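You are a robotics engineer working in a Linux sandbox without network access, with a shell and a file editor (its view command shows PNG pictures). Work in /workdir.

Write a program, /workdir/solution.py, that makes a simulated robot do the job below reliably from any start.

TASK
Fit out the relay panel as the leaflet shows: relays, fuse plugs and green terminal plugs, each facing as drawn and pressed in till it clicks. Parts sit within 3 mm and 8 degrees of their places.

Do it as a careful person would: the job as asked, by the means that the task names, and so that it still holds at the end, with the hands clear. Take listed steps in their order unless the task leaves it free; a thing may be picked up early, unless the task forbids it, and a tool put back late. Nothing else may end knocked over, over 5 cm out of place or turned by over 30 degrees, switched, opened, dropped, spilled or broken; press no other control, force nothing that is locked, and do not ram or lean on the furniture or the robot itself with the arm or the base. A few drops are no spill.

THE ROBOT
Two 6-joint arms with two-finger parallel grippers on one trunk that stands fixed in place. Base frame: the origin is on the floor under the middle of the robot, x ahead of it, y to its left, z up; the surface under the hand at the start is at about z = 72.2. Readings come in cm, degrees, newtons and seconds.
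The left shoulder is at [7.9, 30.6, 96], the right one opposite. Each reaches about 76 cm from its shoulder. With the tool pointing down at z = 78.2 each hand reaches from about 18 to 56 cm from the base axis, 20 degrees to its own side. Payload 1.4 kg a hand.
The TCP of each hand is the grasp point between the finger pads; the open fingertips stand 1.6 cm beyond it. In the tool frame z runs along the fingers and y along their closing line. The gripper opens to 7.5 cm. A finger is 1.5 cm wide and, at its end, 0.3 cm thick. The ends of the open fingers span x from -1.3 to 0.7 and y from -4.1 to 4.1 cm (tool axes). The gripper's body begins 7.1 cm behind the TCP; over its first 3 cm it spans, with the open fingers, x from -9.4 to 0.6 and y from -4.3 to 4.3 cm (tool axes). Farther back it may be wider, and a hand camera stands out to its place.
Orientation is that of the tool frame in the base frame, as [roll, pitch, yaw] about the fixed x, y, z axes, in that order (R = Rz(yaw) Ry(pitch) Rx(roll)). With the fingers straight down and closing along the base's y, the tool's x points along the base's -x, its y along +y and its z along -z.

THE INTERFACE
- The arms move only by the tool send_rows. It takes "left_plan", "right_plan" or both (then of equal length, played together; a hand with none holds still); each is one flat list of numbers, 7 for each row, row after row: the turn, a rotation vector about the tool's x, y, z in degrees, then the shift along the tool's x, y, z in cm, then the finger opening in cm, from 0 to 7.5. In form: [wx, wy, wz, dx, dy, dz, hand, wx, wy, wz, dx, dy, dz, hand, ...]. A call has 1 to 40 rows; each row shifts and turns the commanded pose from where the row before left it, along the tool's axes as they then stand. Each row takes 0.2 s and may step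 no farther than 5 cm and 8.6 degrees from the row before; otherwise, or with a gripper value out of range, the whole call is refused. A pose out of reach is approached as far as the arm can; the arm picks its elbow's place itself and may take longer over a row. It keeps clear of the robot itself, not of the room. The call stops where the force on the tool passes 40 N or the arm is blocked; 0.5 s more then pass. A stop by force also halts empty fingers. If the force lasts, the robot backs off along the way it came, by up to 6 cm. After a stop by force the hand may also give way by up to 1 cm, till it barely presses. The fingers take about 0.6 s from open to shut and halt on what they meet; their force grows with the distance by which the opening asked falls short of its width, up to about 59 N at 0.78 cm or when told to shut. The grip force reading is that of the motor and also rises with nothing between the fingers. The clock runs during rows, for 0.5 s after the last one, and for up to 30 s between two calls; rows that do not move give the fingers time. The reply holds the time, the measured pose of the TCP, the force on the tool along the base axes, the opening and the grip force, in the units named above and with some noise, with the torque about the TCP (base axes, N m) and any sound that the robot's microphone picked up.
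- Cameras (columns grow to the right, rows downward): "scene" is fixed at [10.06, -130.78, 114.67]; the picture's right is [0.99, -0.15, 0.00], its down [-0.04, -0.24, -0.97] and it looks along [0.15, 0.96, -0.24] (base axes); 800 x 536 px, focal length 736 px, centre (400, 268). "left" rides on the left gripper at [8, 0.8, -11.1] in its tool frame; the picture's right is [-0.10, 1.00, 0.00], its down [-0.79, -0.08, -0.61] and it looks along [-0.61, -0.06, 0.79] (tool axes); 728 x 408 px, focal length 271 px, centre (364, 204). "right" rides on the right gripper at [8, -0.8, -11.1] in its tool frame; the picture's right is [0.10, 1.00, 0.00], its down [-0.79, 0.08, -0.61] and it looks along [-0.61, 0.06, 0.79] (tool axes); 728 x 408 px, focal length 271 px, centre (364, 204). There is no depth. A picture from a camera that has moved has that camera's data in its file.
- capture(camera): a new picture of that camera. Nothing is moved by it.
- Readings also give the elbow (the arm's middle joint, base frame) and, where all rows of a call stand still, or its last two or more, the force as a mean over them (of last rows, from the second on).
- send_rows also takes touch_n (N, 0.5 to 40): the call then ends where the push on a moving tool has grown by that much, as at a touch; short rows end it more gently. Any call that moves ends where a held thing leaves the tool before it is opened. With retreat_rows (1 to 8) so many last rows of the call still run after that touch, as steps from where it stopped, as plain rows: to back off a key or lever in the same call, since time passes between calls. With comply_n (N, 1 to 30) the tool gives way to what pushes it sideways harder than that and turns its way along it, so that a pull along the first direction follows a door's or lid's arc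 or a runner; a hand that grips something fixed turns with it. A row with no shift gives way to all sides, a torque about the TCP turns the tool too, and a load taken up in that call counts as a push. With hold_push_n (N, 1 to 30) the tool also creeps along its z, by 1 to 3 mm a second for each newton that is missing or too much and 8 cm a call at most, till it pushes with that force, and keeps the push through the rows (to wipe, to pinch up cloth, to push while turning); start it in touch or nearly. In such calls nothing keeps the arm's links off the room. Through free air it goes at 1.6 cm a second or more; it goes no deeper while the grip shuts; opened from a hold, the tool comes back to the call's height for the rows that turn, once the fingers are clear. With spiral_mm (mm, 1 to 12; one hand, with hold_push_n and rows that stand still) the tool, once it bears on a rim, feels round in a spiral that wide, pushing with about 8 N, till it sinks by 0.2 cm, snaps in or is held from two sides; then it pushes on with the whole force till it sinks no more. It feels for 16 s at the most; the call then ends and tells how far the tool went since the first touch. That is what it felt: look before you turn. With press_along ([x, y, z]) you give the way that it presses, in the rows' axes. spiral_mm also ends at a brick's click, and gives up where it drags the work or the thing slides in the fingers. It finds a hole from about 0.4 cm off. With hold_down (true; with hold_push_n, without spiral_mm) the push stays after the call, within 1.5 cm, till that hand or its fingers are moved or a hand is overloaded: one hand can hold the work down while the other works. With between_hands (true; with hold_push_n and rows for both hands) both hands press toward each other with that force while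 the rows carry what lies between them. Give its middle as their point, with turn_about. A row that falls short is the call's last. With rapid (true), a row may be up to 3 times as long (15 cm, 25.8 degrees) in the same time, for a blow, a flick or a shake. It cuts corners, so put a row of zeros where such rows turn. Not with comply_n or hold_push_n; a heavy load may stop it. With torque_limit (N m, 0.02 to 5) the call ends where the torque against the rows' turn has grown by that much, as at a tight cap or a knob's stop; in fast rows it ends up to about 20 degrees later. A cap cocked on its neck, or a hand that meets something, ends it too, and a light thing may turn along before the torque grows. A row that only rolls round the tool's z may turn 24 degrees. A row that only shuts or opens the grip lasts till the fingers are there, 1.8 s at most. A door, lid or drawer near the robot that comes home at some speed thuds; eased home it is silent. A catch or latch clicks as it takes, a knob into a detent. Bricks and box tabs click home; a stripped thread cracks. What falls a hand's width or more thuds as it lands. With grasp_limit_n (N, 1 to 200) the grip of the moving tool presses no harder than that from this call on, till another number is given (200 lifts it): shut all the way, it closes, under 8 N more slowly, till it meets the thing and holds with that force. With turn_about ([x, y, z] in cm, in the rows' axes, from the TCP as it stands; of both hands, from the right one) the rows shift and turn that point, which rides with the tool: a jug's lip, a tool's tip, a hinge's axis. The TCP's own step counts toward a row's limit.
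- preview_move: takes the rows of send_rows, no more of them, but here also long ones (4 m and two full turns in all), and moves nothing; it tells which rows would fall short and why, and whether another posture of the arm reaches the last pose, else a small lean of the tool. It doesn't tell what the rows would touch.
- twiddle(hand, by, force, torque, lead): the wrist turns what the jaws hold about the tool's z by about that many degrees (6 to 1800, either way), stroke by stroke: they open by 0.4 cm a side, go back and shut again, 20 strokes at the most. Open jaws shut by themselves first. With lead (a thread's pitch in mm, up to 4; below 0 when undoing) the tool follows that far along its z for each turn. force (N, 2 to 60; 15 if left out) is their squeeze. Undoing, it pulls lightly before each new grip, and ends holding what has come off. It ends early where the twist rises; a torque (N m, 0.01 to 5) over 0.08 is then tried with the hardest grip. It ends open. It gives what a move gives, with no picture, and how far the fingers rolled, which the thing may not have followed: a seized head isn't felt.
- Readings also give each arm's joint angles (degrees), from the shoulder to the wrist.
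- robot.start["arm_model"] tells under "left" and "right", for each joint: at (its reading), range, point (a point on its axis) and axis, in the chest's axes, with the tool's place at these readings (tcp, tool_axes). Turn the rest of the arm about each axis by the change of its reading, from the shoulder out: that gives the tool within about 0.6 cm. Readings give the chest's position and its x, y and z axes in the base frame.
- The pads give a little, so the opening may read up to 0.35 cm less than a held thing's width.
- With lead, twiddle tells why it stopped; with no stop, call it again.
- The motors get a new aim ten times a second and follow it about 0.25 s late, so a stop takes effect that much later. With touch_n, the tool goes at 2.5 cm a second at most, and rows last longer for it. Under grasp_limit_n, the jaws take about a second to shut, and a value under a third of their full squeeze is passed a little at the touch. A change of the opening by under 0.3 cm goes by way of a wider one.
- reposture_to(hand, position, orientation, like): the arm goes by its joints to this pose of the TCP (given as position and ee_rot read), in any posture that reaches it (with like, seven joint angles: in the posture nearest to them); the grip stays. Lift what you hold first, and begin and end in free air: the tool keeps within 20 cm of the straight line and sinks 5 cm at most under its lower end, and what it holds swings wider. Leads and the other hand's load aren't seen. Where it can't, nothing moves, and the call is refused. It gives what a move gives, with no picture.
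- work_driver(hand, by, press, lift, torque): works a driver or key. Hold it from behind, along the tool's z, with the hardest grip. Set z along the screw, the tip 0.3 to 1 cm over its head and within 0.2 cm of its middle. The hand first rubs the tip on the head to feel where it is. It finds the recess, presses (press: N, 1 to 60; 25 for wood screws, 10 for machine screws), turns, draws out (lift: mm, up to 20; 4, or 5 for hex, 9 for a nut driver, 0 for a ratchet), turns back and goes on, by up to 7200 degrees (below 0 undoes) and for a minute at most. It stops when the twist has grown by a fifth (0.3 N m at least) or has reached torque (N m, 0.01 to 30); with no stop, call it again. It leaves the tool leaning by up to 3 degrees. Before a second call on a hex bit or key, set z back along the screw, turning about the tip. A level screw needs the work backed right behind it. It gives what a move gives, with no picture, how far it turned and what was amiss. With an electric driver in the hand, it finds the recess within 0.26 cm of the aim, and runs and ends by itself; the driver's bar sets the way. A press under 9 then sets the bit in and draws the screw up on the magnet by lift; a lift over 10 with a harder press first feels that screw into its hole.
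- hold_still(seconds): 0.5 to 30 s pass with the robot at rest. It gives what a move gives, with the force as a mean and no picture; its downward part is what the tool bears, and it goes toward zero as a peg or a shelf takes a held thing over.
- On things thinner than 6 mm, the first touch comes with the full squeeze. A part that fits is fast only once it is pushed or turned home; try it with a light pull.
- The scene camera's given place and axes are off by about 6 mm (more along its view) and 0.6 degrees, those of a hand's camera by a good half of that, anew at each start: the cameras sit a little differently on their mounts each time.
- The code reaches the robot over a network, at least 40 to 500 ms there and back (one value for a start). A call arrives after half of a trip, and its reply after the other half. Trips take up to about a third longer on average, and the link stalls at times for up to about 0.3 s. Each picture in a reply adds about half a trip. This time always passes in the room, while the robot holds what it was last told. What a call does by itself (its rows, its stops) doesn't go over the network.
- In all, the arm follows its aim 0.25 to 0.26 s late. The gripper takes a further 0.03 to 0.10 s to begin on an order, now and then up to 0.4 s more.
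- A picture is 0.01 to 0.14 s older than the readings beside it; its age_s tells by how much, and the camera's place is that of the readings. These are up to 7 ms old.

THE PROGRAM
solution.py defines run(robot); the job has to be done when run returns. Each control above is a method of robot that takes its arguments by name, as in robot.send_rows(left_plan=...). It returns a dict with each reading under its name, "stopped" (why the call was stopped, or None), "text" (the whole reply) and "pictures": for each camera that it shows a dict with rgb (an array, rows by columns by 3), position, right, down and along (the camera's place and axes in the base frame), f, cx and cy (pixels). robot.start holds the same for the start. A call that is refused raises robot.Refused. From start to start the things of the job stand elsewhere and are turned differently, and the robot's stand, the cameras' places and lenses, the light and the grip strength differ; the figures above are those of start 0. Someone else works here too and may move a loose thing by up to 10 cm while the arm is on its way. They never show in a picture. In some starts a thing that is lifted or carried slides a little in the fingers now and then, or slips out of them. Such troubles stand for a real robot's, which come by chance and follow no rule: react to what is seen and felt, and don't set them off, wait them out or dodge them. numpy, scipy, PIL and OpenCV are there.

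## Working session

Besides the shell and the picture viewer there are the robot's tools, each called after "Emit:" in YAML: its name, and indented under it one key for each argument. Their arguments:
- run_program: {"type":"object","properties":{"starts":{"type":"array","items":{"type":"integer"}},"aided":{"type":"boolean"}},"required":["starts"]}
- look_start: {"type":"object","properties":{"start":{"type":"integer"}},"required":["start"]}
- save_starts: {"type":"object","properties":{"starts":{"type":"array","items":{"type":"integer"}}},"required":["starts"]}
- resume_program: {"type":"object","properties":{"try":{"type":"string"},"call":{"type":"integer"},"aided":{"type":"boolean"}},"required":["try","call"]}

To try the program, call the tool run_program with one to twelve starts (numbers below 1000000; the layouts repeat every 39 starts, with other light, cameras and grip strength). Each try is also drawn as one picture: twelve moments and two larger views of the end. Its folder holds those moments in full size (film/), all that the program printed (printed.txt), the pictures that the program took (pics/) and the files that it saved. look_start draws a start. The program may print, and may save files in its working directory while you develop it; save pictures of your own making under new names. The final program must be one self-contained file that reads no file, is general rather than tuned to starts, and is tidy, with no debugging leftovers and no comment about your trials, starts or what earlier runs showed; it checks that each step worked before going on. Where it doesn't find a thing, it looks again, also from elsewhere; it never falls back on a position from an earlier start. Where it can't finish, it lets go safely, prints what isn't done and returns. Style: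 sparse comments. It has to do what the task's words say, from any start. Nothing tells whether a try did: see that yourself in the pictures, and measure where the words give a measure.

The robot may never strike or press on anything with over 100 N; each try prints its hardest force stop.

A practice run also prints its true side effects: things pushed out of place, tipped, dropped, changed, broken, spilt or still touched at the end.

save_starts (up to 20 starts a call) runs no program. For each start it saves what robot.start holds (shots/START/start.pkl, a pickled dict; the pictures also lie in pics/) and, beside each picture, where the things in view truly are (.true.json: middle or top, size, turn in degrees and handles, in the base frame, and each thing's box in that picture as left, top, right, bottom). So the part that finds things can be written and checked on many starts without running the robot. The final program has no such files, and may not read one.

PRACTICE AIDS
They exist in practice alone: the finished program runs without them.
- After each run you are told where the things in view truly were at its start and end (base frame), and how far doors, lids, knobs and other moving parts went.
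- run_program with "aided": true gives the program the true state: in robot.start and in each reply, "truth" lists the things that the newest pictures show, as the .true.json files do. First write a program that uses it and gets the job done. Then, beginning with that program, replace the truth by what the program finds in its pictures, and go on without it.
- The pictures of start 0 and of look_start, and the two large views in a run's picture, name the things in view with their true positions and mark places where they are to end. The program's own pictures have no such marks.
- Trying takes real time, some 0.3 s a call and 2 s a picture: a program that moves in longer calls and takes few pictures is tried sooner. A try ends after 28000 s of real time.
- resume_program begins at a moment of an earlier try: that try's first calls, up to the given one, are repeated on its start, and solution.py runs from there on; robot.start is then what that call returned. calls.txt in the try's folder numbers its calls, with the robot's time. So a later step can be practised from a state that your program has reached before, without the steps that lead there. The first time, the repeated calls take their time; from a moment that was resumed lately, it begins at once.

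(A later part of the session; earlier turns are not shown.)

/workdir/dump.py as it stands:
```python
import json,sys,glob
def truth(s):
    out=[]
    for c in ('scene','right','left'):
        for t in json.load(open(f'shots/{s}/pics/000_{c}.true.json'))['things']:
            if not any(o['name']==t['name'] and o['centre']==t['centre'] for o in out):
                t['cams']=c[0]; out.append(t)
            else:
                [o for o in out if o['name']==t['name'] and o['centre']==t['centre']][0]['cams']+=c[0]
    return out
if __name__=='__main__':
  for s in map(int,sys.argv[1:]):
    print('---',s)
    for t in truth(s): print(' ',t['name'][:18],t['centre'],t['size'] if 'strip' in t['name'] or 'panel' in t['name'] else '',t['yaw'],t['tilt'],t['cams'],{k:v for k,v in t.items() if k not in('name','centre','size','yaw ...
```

View /workdir/v/a.png

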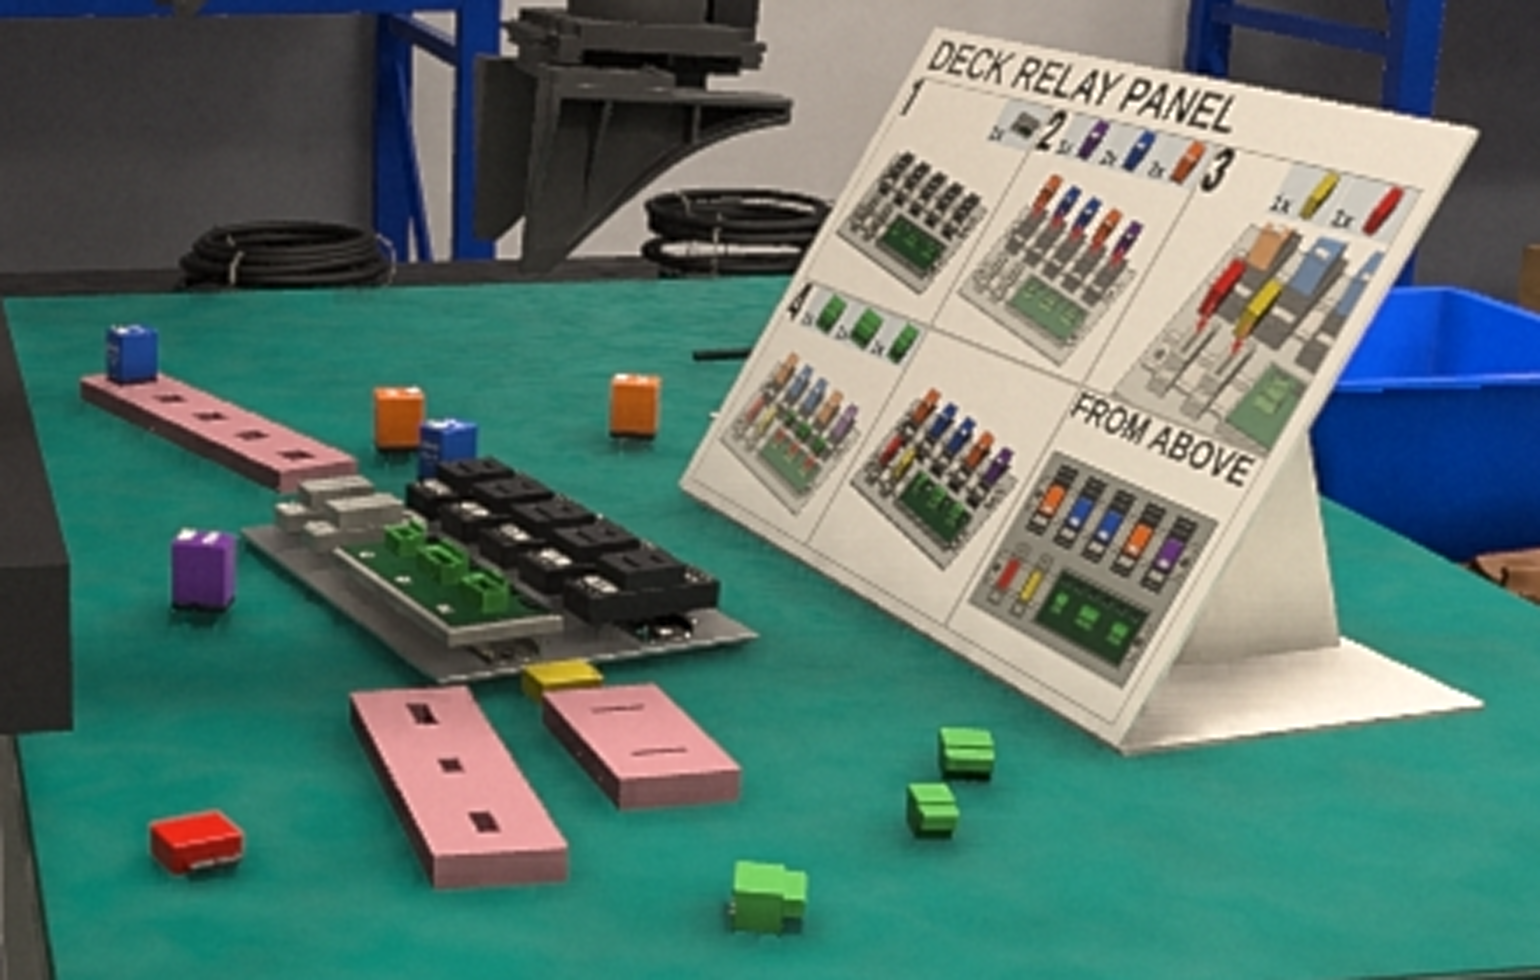

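View /workdir/v/b.png

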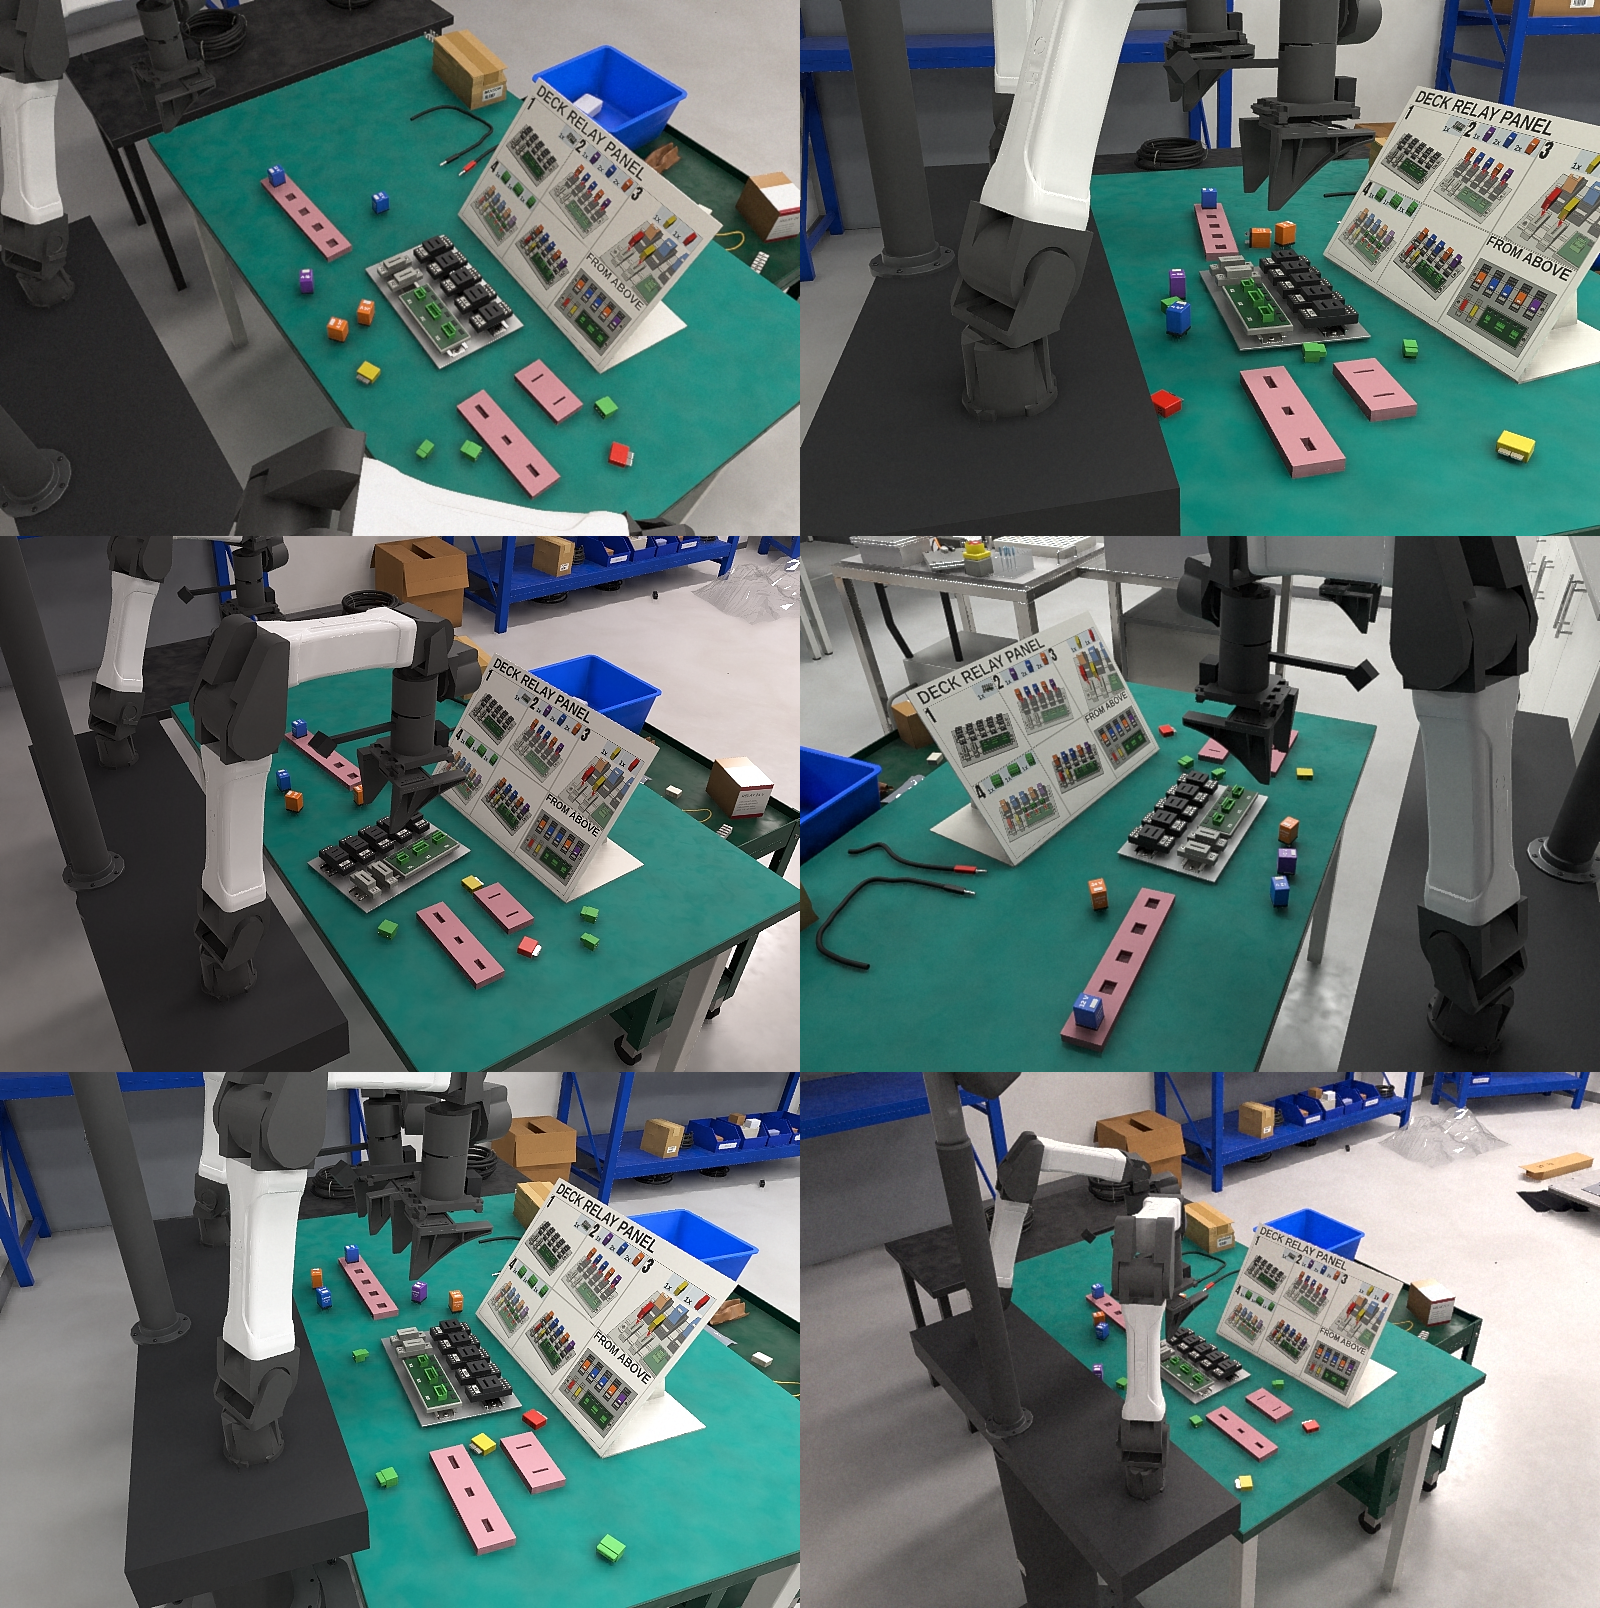

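```bash
cd /workdir; python3 -c "
import pickle,numpy as np
from dump import truth
for s in range(39):
    d=pickle.load(open(f'shots/{s}/start.pkl','rb'))
    T=truth(s)
    g=lambda n:[t for t in T if n in t['name']]
    p=g('panel')[0]; l=g('leaflet')
    am=d['arm_model']
    print(s,'chest',d['chest position'],np.round(np.degrees(np.arctan2(d['chest axes'][0][1],d['chest axes'][0][0]))),am['left']['point'][0],am['right']['point'][0][1],'pan',p['centre'],p['yaw'],'leaf',(l[0]['centre'][:2],l[0]['yaw']) if l else '', 'tilts',[t['tilt'] for t in T if t['name'].endswith(('relay','e plug','l plug'))], 'f',d['pictures']['left']['f'],d['pictures']['right']['f'],d['pictures']['scene']['f'])
"
```

```text
0 chest [-0.0, -0.0, 96.02] 0.0 [6.0, 30.0, -4.09] -30.0 pan [39.9, -9.0, 74.2] -77.0 leaf ([68.1, -12.2], -81.0) tilts [0, 0, 0, 0, 0, 90, 90, 90, 90, 90] f 271.2 271.2 736.3
1 chest [0.0, -0.01, 96.0] 0.0 [6.0, 30.0, -4.09] -30.0 pan [61.3, 3.4, 74.2] -94.0 leaf  tilts [0, 0, 0, 0, 0, 90, 90, 90, 90, 90] f 271.2 271.2 694.0
2 chest [-0.0, 0.02, 96.0] 0.0 [6.0, 30.0, -4.09] -30.0 pan [40.5, 7.4, 74.2] -92.0 leaf ([66.5, 3.7], -81.0) tilts [90, 0, 0, 0, 0, 90, 90, 90, 90, 90] f 271.2 271.2 728.0
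3 chest [0.0, 0.0, 96.0] 0.0 [6.0, 30.0, -4.09] -30.0 pan [43.5, -5.5, 74.2] 11.0 leaf  tilts [0, 0, 0, 0, 0, 90, 90, 90, 90, 90] f 271.2 271.2 736.3
4 chest [-0.0, -0.01, 96.0] 0.0 [6.0, 30.0, -4.09] -30.0 pan [48.0, -6.0, 74.2] -92.0 leaf  tilts [0, 0, 0, 0, 0, 90, 90, 90, 90, 90] f 271.2 271.2 632.1
5 chest [0.0, -0.01, 95.99] 0.0 [6.0, 30.0, -4.09] -30.0 pan [39.8, -7.4, 74.2] -91.0 leaf ([62.6, -12.2], -88.0) tilts [0, 0, 0, 0, 0, 90, 90, 90, 90, 90] f 271.2 271.2 606.9
6 chest [0.02, -0.0, 95.98] 0.0 [6.0, 30.0, -4.09] -30.0 pan [44.5, 7.0, 74.2] -90.0 leaf ([69.6, -6.2], -86.0) tilts [0, 0, 0, 0, 0, 90, 90, 90, 90, 90] f 271.2 271.2 736.3
7 chest [0.01, -0.01, 96.0] 0.0 [6.0, 30.0, -4.09] -30.0 pan [37.1, 2.4, 74.2] 137.0 leaf ([70.9, -4.1], -82.0) tilts [0, 0, 0, 0, 0, 90, 90, 90, 90, 90] f 271.2 271.2 708.4
8 chest [0.0, -0.01, 96.01] 0.0 [6.0, 30.0, -4.09] -30.0 pan [45.4, 2.3, 74.2] -4.0 leaf  tilts [0, 0, 0, 0, 0, 90, 90, 90, 90, 90] f 271.2 271.2 678.3
9 chest [0.01, -0.0, 96.01] 0.0 [6.0, 30.0, -4.09] -30.0 pan [49.5, 2.0, 74.2] -90.0 leaf ([74.3, -7.8], -103.0) tilts [0, 0, 0, 0, 0, 90, 90, 90, 90, 90] f 271.2 271.2 636.9
10 chest [0.0, 0.01, 95.99] 0.0 [6.0, 30.0, -4.09] -30.0 pan [46.0, -10.6, 74.2] -98.0 leaf  tilts [0, 0, 0, 0, 0, 90, 90, 90, 90, 90] f 271.2 271.2 736.3
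11 chest [-0.0, 0.01, 95.99] 0.0 [6.0, 30.0, -4.09] -30.0 pan [46.4, -0.4, 74.2] -96.0 leaf ([70.0, -7.9], -95.0) tilts [0, 0, 0, 0, 0, 90, 90, 90, 90, 90] f 271.2 271.2 736.3
12 chest [0.0, -0.01, 96.0] 0.0 [6.0, 30.0, -4.09] -30.0 pan [49.5, -3.0, 74.2] 90.0 leaf ([72.7, -7.6], -92.0) tilts [0, 0, 0, 0, 0, 90, 90, 90, 90, 90] f 271.2 271.2 686.3
13 chest [0.01, 0.01, 96.01] 0.0 [6.0, 30.0, -4.09] -30.0 pan [38.9, -9.3, 74.2] -89.0 leaf ([61.7, -7.4], -88.0) tilts [0, 0, 0, 0, 109, 90, 90, 90, 90] f 271.2 271.2 736.3
14 chest [0.01, -0.01, 95.99] 0.0 [6.0, 30.0, -4.09] -30.0 pan [46.9, 11.3, 74.2] 91.0 leaf  tilts [0, 0, 0, 0, 0, 90, 90, 90, 90, 90] f 271.2 271.2 642.6
15 chest [0.01, -0.0, 96.04] 0.0 [6.0, 30.0, -4.09] -30.0 pan [54.6, -7.4, 74.2] -88.0 leaf  tilts [0, 0, 0, 0, 0, 90, 90, 90, 90, 90] f 271.2 271.2 554.2
16 chest [-0.0, -0.0, 96.0] 0.0 [6.0, 30.0, -4.09] -30.0 pan [48.1, 2.2, 74.2] 91.0 leaf  tilts [0, 0, 0, 0, 0, 90, 90, 90, 90, 90] f 271.2 271.2 548.0
17 chest [-0.01, -0.01, 96.01] 0.0 [6.0, 30.0, -4.09] -30.0 pan [42.1, -1.8, 74.2] -88.0 leaf ([65.3, -15.1], -82.0) tilts [0, 0, 0, 0, 0, 90, 90, 90, 90, 90] f 271.2 271.2 572.2
18 chest [0.01, -0.0, 96.01] 0.0 [6.0, 30.0, -4.09] -30.0 pan [46.4, 8.1, 74.2] 91.0 leaf ([68.9, 5.7], -89.0) tilts [0, 0, 0, 0, 0, 90, 90, 90, 90, 90] f 271.2 271.2 708.1
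19 chest [-0.0, -0.0, 95.98] 0.0 [6.0, 30.0, -4.09] -30.0 pan [39.4, 2.3, 74.2] -92.0 leaf  tilts [0, 0, 0, 0, 0, 90, 90, 90, 90, 90] f 271.2 271.2 736.3
20 chest [-0.0, 0.01, 96.01] 0.0 [6.0, 30.0, -4.09] -30.0 pan [51.7, -3.2, 74.2] -87.0 leaf ([73.6, -15.3], -86.0) tilts [0, 0, 0, 0, 0, 90, 90, 90, 90, 90] f 271.2 271.2 713.1
21 chest [0.01, -0.01, 95.99] 0.0 [6.0, 30.0, -4.09] -30.0 pan [49.1, 2.8, 74.2] 1.0 leaf  tilts [0, 0, 0, 0, 0, 90, 90, 90, 90, 90] f 271.2 271.2 736.3
22 chest [-0.01, 0.0, 96.01] 0.0 [6.0, 30.0, -4.09] -30.0 pan [49.5, -8.0, 74.2] -90.0 leaf  tilts [0, 0, 0, 0, 0, 108, 90, 90, 90, 90] f 271.2 271.2 611.5
23 chest [-0.01, -0.02, 96.02] 0.0 [6.0, 30.0, -4.09] -30.0 pan [41.5, 3.2, 74.2] -170.0 leaf ([73.7, 7.1], -83.0) tilts [0, 0, 0, 0, 0, 90, 90, 90, 90, 90] f 271.2 271.2 736.3
24 chest [0.0, -0.0, 96.0] 0.0 [6.0, 30.0, -4.09] -30.0 pan [32.9, -4.3, 74.2] -96.0 leaf ([64.6, -11.9], -95.0) tilts [0, 0, 0, 0, 0, 90, 90, 90, 90, 90] f 271.2 271.2 658.2
25 chest [-0.0, 0.0, 96.0] 0.0 [6.0, 30.0, -4.09] -30.0 pan [47.2, 6.0, 74.2] 175.0 leaf  tilts [0, 0, 0, 0, 0, 90, 90, 90, 90, 90] f 271.2 271.2 736.3
26 chest [0.01, -0.0, 95.99] 0.0 [6.0, 30.0, -4.09] -30.0 pan [48.3, 12.7, 74.2] -88.0 leaf ([73.1, 9.8], -93.0) tilts [0, 0, 0, 0, 0, 90, 90, 90, 90, 90] f 271.2 271.2 736.3
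27 chest [-0.0, 0.0, 95.99] 0.0 [6.0, 30.0, -4.09] -30.0 pan [40.0, -3.1, 74.2] -88.0 leaf ([64.7, -5.3], -85.0) tilts [0, 0, 0, 0, 0, 90, 90, 90, 43, 90] f 271.2 271.2 736.3
28 chest [-0.0, 0.02, 96.0] 0.0 [6.0, 30.0, -4.09] -30.0 pan [40.0, 8.6, 74.2] -91.0 leaf ([64.8, 6.7], -83.0) tilts [0, 0, 0, 0, 0, 90, 90, 90, 90, 90] f 271.2 271.2 736.3
29 chest [-0.0, -0.01, 96.0] 0.0 [6.0, 30.0, -4.09] -30.0 pan [41.9, -0.1, 74.2] -173.0 leaf  tilts [0, 0, 0, 0, 0, 90, 90, 90, 90, 90] f 271.2 271.2 708.9
30 chest [-0.0, 0.01, 95.99] 0.0 [6.0, 30.0, -4.09] -30.0 pan [54.5, 7.0, 74.2] -90.0 leaf  tilts [0, 0, 0, 0, 0, 90, 90, 90, 90, 90] f 271.2 271.2 736.3
31 chest [0.01, -0.0, 96.0] 0.0 [6.0, 30.0, -4.09] -30.0 pan [45.5, 13.4, 74.2] -95.0 leaf ([67.0, 9.9], -90.0) tilts [0, 0, 0, 0, 0, 90, 90, 90, 90, 90] f 271.2 271.2 736.0
32 chest [-0.01, -0.0, 95.99] 0.0 [6.0, 30.0, -4.09] -30.0 pan [39.7, 5.9, 74.2] -166.0 leaf  tilts [0, 0, 0, 0, 0, 90, 90, 90, 90, 90] f 271.2 271.2 592.3
33 chest [0.01, 0.01, 96.0] 0.0 [6.0, 30.0, -4.09] -30.0 pan [49.9, -3.3, 74.2] -87.0 leaf ([74.9, -11.3], -91.0) tilts [0, 0, 0, 0, 0, 90, 90, 90, 8, 90] f 271.2 271.2 736.3
34 chest [-0.01, -0.01, 96.0] 0.0 [6.0, 30.0, -4.09] -30.0 pan [43.2, 13.2, 74.2] -2.0 leaf  tilts [0, 0, 0, 0, 0, 90, 90, 90, 90, 90] f 271.2 271.2 728.8
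35 chest [-0.0, 0.0, 95.98] 0.0 [6.0, 30.0, -4.09] -30.0 pan [56.3, 3.3, 74.2] -95.0 leaf  tilts [0, 0, 0, 0, 0, 90, 90, 90, 90, 90] f 271.2 271.2 549.1
36 chest [-0.0, 0.0, 95.99] 0.0 [6.0, 30.0, -4.09] -30.0 pan [44.3, -3.4, 74.2] 15.0 leaf  tilts [0, 0, 0, 0, 0, 90, 90, 90, 90, 90] f 271.2 271.2 736.3
37 chest [0.0, -0.01, 95.99] 0.0 [6.0, 30.0, -4.09] -30.0 pan [48.0, 3.7, 74.2] -87.0 leaf  tilts [0, 0, 0, 0, 0, 90, 90, 90, 90, 90] f 271.2 271.2 736.3
38 chest [0.01, 0.01, 96.0] 0.0 [6.0, 30.0, -4.09] -30.0 pan [54.9, -9.0, 74.2] -84.0 leaf  tilts [0, 0, 0, 0, 0, 90, 90, 90, 90, 90] f 271.2 271.2 702.2
```

```bash
cd /workdir; cat > maps.py <<'E'
import cv2,numpy as np
from dump import truth
col={'orange':(0,128,255),'blue':(255,60,0),'purple':(200,0,160),'red':(0,0,255),'yellow':(0,220,220),'three':(0,200,0),'four':(0,200,0),'five':(0,200,0)}
S=3.6
def P(x,y): return (int(200-y*S),int(300-x*S))
ims=[]
for s in range(40):
    im=np.full((310,400,3),255,np.uint8)
    if s<39:
      for y in (30,-30):
        cv2.circle(im,P(6,y),4,(0,0,0),-1)
        cv2.circle(im,P(6,y),int(48*S),(200,200,200),1)
      for t in truth(s):
        a=np.radians(t['yaw']);c=t['centre'];w,h=t['size'][:2]
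        if t['tilt']>45:h=t['size'][2]
        pts=[P(c[0]+np.cos(a)*u*w/2-np.sin(a)*v*h/2,c[1]+np.sin(a)*u*w/2+np.cos(a)*v*h/2) for u,v in((1,1),(-1,1),(-1,-1),(1,-1))]
        k=t['name'].split()[0]
        if k in col: cv2.fillPoly(im,[np.array(pts)],col[k])
        else:
            cv2.polylines(im,[np.array(pts)],True,(180,120,255) if 'strip' in t['name'] else (90,90,90),1)
            if 'panel' in t['name']: cv2.line(im,pts[0],pts[1],(0,0,0),3)
      cv2.putText(im,str(s),(5,20),0,.6,(0,0,0))
      cv2.rectangle(im,(0,0),(399,309),(0,0,0))
    ims.append(im)
for k in (0,1):
    cv2.imwrite(f'v/m{k}.png',np.vstack([np.hstack(ims[20*k+i:20*k+i+4]) for i in range(0,20,4)]))
E
python3 maps.py; python3 dump.py 13 22 27 33
```

```text
--- 13
  relay panel [38.9, -9.3, 74.2] [25.0, 17.0, 4.0] -89.0 0 srl 
  blue relay [23.0, 32.1, 75.1]  -67.0 0 srl 
  blue relay [23.1, -12.3, 74.4]  -131.0 0 srl 
  orange relay [47.3, 21.5, 74.4]  -21.0 0 srl 
  purple relay [43.0, 11.8, 74.4]  60.0 0 srl 
  red fuse plug [48.6, -34.6, 73.3]  -177.0 109 srl 
  yellow fuse plug [22.2, -18.7, 72.8]  2.0 90 srl 
  three way terminal [45.4, -43.8, 73.0]  143.0 90 srl 
  five way terminal  [22.5, -29.9, 73.0]  178.0 90 srl 
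  four way terminal  [27.4, -25.7, 73.0]  115.0 90 srl 
  plug strip [32.5, -34.5, 72.9] [17.4, 5.2, 1.4] -90.0 0 srl 
  fuse strip [45.0, -34.2, 72.9] [10.0, 5.2, 1.4] -87.0 0 srl 
  relay strip [27.1, 22.6, 72.9] [26.0, 5.2, 1.4] -67.0 0 srl 
  leaflet [61.7, -7.4, 85.5]  -88.0 0 srl 
--- 22
  relay panel [49.5, -8.0, 74.2] [25.0, 17.0, 4.0] -90.0 0 srl 
  orange relay [33.7, 23.1, 74.4]  -142.0 0 srl 
  blue relay [47.5, 32.8, 75.1]  -86.0 0 srl 
  blue relay [37.6, 2.0, 74.4]  -162.0 0 srl 
  orange relay [59.1, 13.2, 74.4]  -34.0 0 srl 
  purple relay [30.6, 15.2, 74.4]  -138.0 0 srl 
  red fuse plug [52.5, -24.3, 73.3]  -60.0 108 srl 
  yellow fuse plug [35.1, -5.6, 72.8]  -28.0 90 srl 
  three way terminal [58.8, -22.8, 73.0]  -153.0 90 srl 
  five way terminal  [58.7, -31.2, 73.0]  -12.0 90 srl 
  four way terminal  [57.1, -41.6, 73.0]  72.0 90 srl 
  plug strip [42.5, -34.5, 72.9] [17.4, 5.2, 1.4] -90.0 0 srl 
  relay strip [48.2, 22.4, 72.9] [26.0, 5.2, 1.4] -86.0 0 srl 
  fuse strip [52.9, -30.9, 72.9] [10.0, 5.2, 1.4] -87.0 0 srl 
--- 27
  relay panel [40.0, -3.1, 74.2] [25.0, 17.0, 4.0] -88.0 0 srl 
  orange relay [19.6, 26.5, 74.4]  -139.0 0 srl 
  blue relay [34.9, 39.1, 75.1]  -94.0 0 srl 
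  blue relay [53.8, 20.0, 74.4]  -26.0 0 srl 
  orange relay [27.0, 10.6, 74.4]  5.0 0 srl 
  purple relay [43.6, 21.7, 74.4]  35.0 0 srl 
  red fuse plug [52.0, -34.6, 72.8]  -159.0 90 srl 
  yellow fuse plug [24.5, -36.1, 72.8]  54.0 90 srl 
  three way terminal [50.9, -42.8, 73.0]  115.0 90 srl 
  five way terminal  [38.8, -29.0, 73.1]  65.0 43 srl 
  four way terminal  [25.4, -29.6, 73.0]  22.0 90 srl 
  plug strip [32.5, -29.5, 72.9] [17.4, 5.2, 1.4] -90.0 0 srl 
  fuse strip [43.5, -26.5, 72.9] [10.0, 5.2, 1.4] -90.0 0 srl 
  relay strip [34.2, 28.7, 72.9] [26.0, 5.2, 1.4] -94.0 0 srl 
  leaflet [64.7, -5.3, 85.5]  -85.0 0 srl 
  banana plug [64.9, 27.4, 72.6]  -175.0 0 srl 
--- 33
  relay panel [49.9, -3.3, 74.2] [25.0, 17.0, 4.0] -87.0 0 srl 
  orange relay [31.7, 11.5, 74.4]  -97.0 0 srl 
  blue relay [45.4, 40.1, 75.1]  -91.0 0 srl 
  blue relay [36.8, 0.7, 74.4]  -14.0 0 srl 
  orange relay [54.7, 15.7, 74.4]  -53.0 0 srl 
  purple relay [61.6, 20.3, 74.4]  -52.0 0 srl 
  red fuse plug [61.1, -20.4, 72.8]  165.0 90 srl 
  yellow fuse plug [29.8, -35.4, 72.8]  -79.0 90 srl 
  three way terminal [33.2, -5.8, 73.0]  117.0 90 srl 
  five way terminal  [45.6, -19.5, 73.5]  -72.0 8 srl 
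  four way terminal  [55.9, -20.0, 73.0]  4.0 90 srl 
  plug strip [42.5, -29.5, 72.9] [17.4, 5.2, 1.4] -90.0 0 srl 
  fuse strip [53.5, -26.5, 72.9] [10.0, 5.2, 1.4] -90.0 0 srl 
  relay strip [45.3, 29.7, 72.9] [26.0, 5.2, 1.4] -91.0 0 srl 
  leaflet [74.9, -11.3, 85.5]  -91.0 0 srl 
```

View /workdir/v/m0.png

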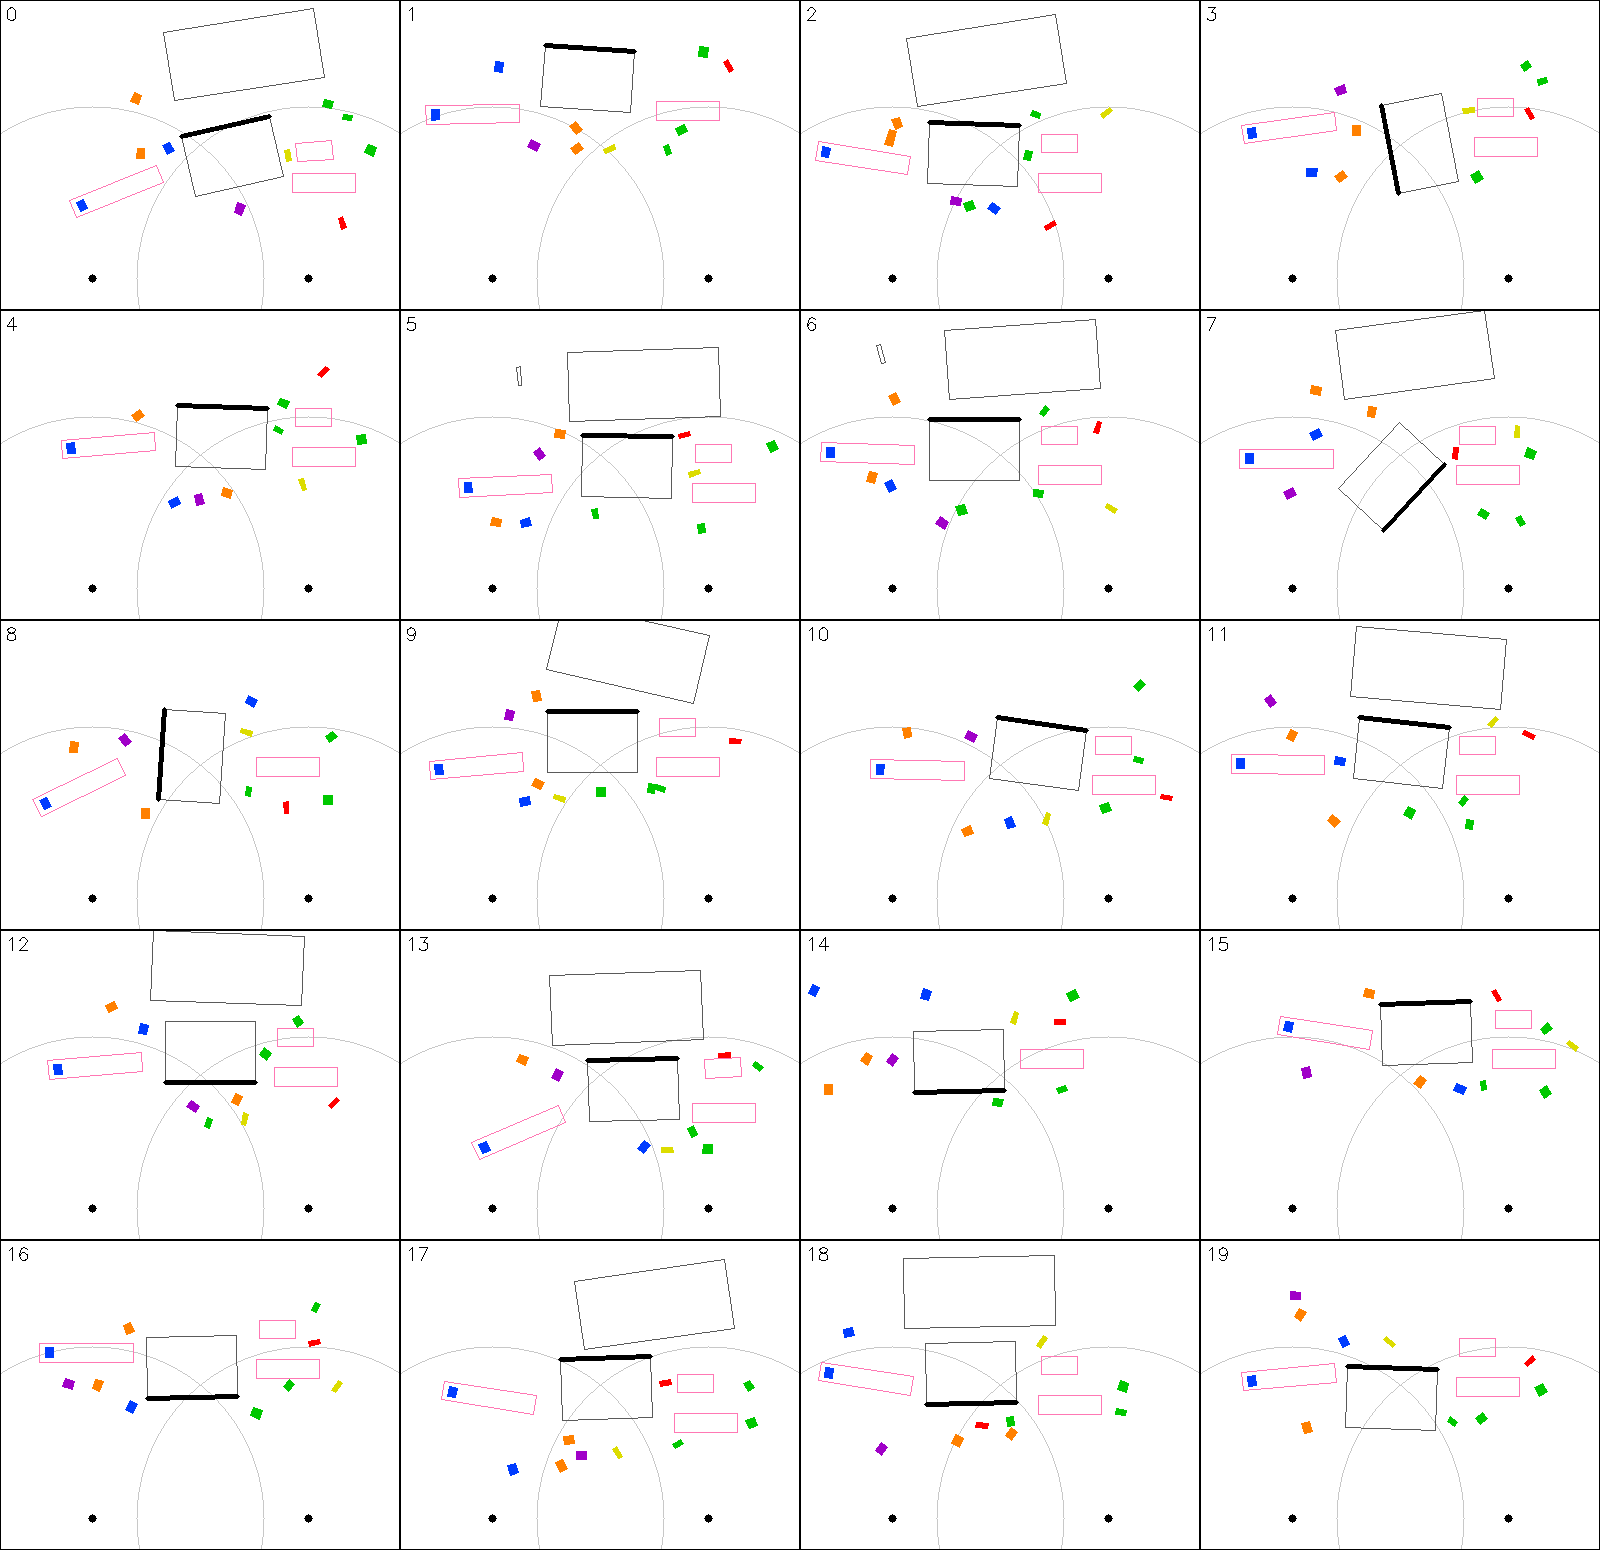

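View /workdir/v/m1.png

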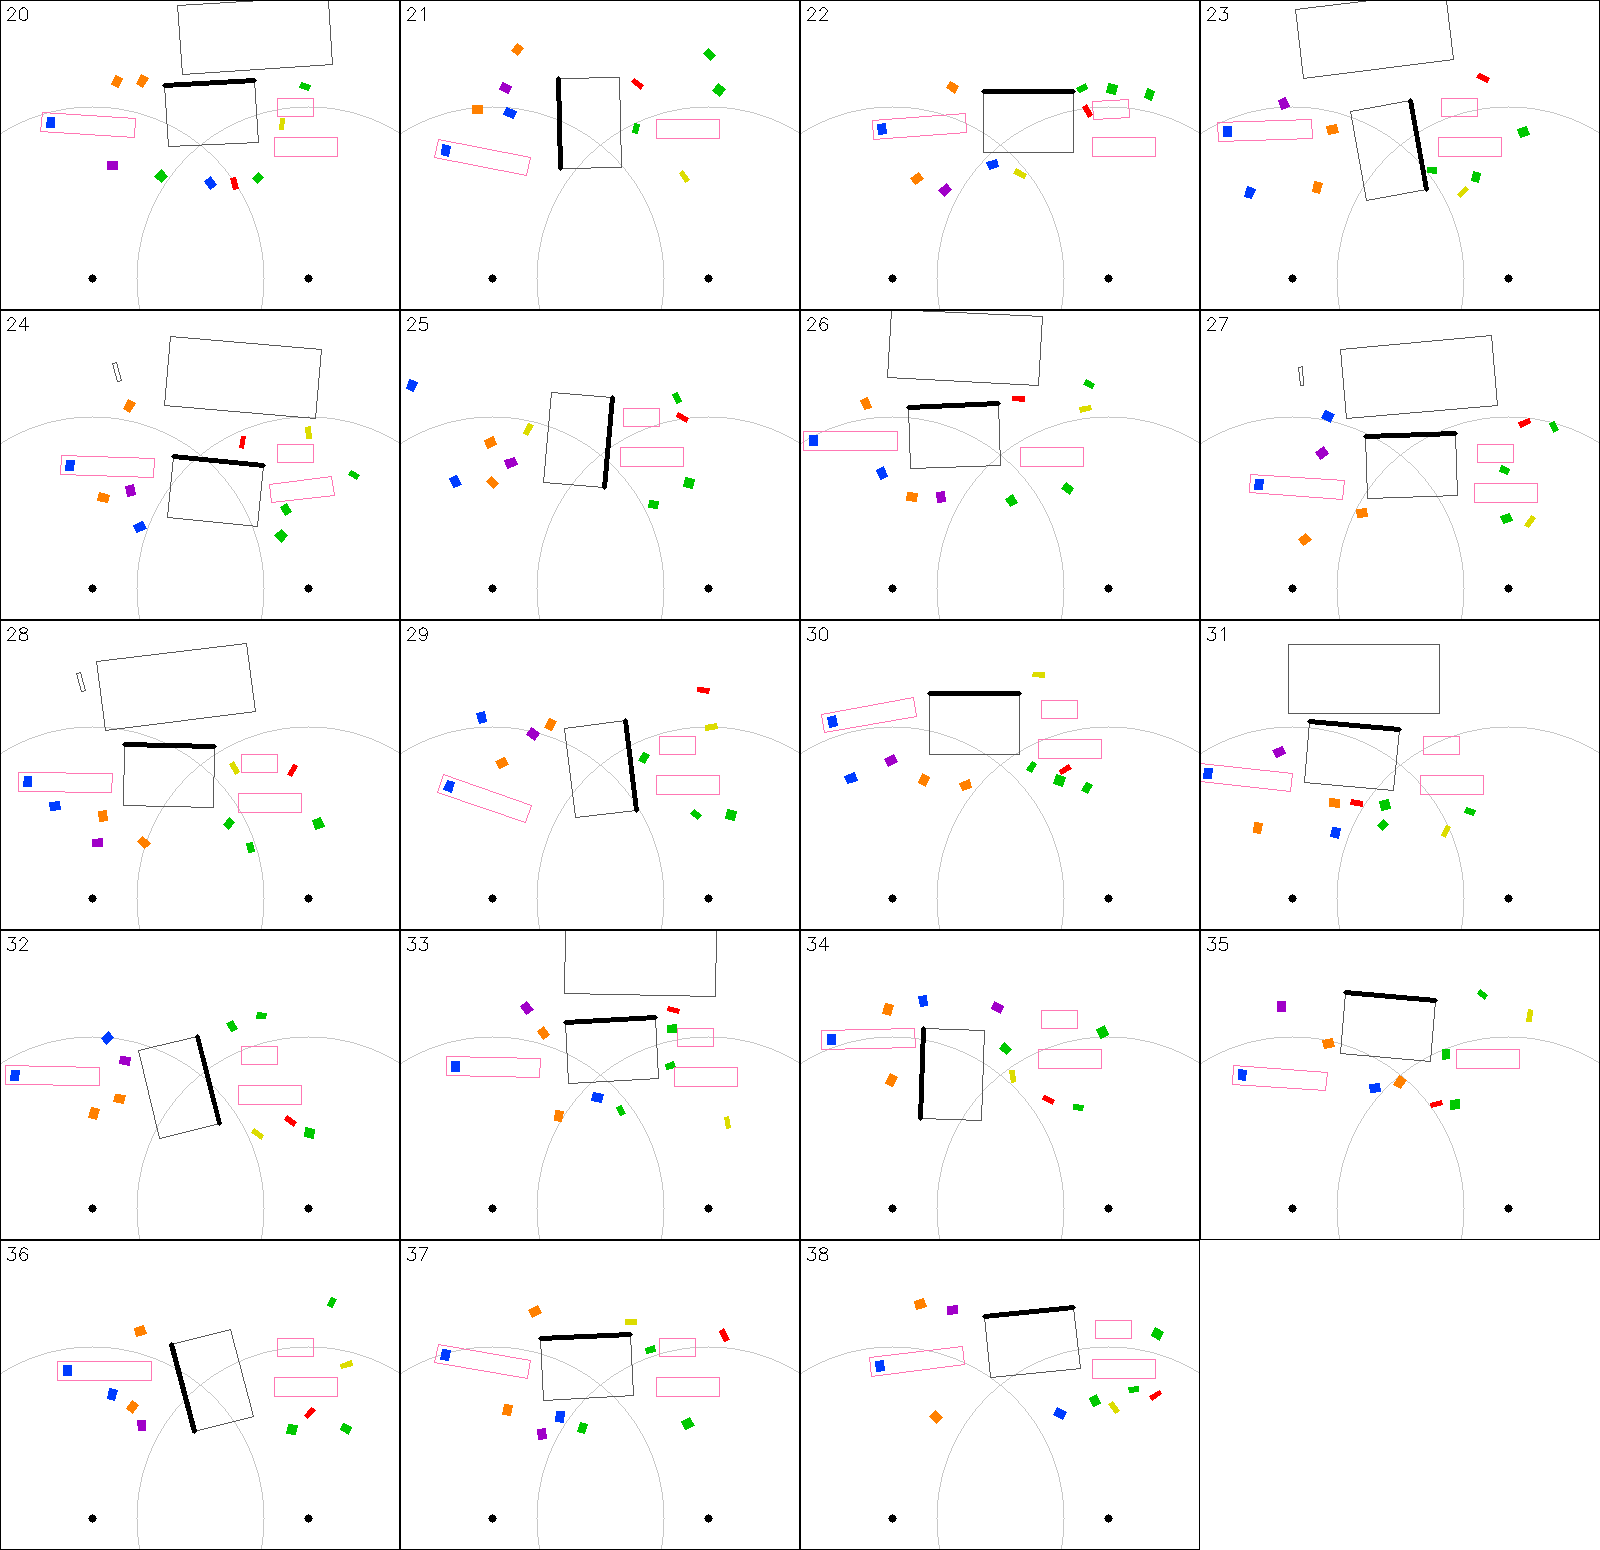

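```bash
cd /workdir; python3 - <<'E'
import pickle,numpy as np
from scipy.spatial.transform import Rotation as Ro
np.set_printoptions(precision=3,suppress=True)
for s in (0,5):
  d=pickle.load(open(f'shots/{s}/start.pkl','rb'))
  for h in ('left','right'):
    m=d['arm_model'][h]
    q=np.array([0,0,0,90,0,90,0.]);T=np.eye(4)
    print(h)
    for i in range(7):
        if i==2: continue
        a=np.array(m['axis'][i]);p=np.array(m['point'][i])
        print(i,T[:3,:3]@p+T[:3,3],T[:3,:3]@a)
        R=Ro.from_rotvec(a*np.radians(q[i]-m['at'][i])).as_matrix()
        A=np.eye(4);A[:3,:3]=R;A[:3,3]=p-R@p;T=T@A
    print(T[:3,:3]@m['tcp']+T[:3,3]);print((T[:3,:3]@np.array(m['tool_axes']).T).T)
E
cat > solution.py <<'E'
import numpy as np, time, os
def run(robot):
    print(os.getcwd(), os.listdir('.'))
    def go(rows,**k):
        t=time.time()
        r=robot.send_rows(right_plan=[float(x) for x in np.ravel(rows)],**k)
        print('%.2f'%(time.time()-t),r['clock'],r['right_position'],r['right_ee_rot'],r['right_force'],r['right_joint angles'],r['right_width'],r['stopped'],list(r['pictures']))
        return r
    print(robot.start['right_position'])
    r=go([[0,0,0,0,0,0,7.5]]); print(r['text']); print(r.keys())
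    for i in range(3): go([[0,0,0,0,0,0,7.5]])
    for i in range(10): go([[0,0,0,0,0.1,0,7.5]])
    for i in range(10): go([[0,0,0,0,-0.1,0,7.5]])
    for i in range(10): go([[0,0,0,0.2,0,0,7.5]])
    for i in range(10): go([[0,0,0,-0.2,0,0,7.5]])
    for i in range(10): go([[0,0,0,0,0,0.2,7.5]])
    for i in range(10): go([[0,0,0,0,0,-0.2,7.5]])
    go([[0,0,0,0,0,0,7.5]]*40)
    go([[0,0,0,0,2,0,7.5]]*9)
    for w in (7.5,4,2,0):
        go([[0,0,0,0,0,0,w]]*4)
        t=time.time(); r=robot.capture(camera='right'); print(time.time()-t)
    print(r['text'])
    print(robot.preview_move(right_plan=[0,0,0,-30,0,0,7.5]))
E
```

```text
left
0 [ 6.   30.   -4.09] [ 0.  0. -1.]
1 [ 7.995 29.995  0.   ] [-0.  1.  0.]
3 [ 7.997 29.999 26.401] [-0.  1. -0.]
4 [32.5   30.004 32.399] [-0.  1. -0.]
5 [39.894 30.002 36.35 ] [-0. -0.  1.]
6 [43.431 30.004 32.396] [-1. -0. -0.]
[56.532 30.    28.002]
[[ 0.  0. -1.]
 [-0.  1.  0.]
 [ 1.  0.  0.]]
right
0 [  6.   -30.    -4.09] [0. 0. 1.]
1 [  8.004 -29.995   0.   ] [-0.  1.  0.]
3 [  7.997 -30.     26.4  ] [-0.  1. -0.]
4 [ 32.504 -29.995  32.399] [-0.  1.  0.]
5 [ 39.903 -30.002  36.348] [ 0.  0. -1.]
6 [ 43.434 -30.001  32.395] [1. 0. 0.]
[ 56.526 -29.998  28.001]
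[[ 0. -0. -1.]
 [ 0.  1.  0.]
 [ 1.  0.  0.]]
left
0 [ 6.   30.   -4.09] [ 0.  0. -1.]
1 [ 7.998 29.996  0.   ] [0. 1. 0.]
3 [ 8.007 29.997 26.399] [0. 1. 0.]
4 [32.499 29.996 32.4  ] [0. 1. 0.]
5 [39.897 29.997 36.358] [-0.  0.  1.]
6 [43.429 30.002 32.4  ] [-1.  0. -0.]
[56.526 30.001 28.   ]
[[ 0. -0. -1.]
 [ 0.  1. -0.]
 [ 1. -0.  0.]]
right
0 [  6.   -30.    -4.09] [0. 0. 1.]
1 [  7.995 -29.998   0.   ] [-0.  1.  0.]
3 [  7.999 -29.993  26.4  ] [-0.  1.  0.]
4 [ 32.499 -29.996  32.395] [-0.  1.  0.]
5 [ 39.896 -29.996  36.352] [-0. -0. -1.]
6 [ 43.429 -29.998  32.4  ] [ 1. -0. -0.]
[ 56.519 -30.     28.   ]
[[ 0. -0. -1.]
 [-0.  1. -0.]
 [ 1. -0. -0.]]
```

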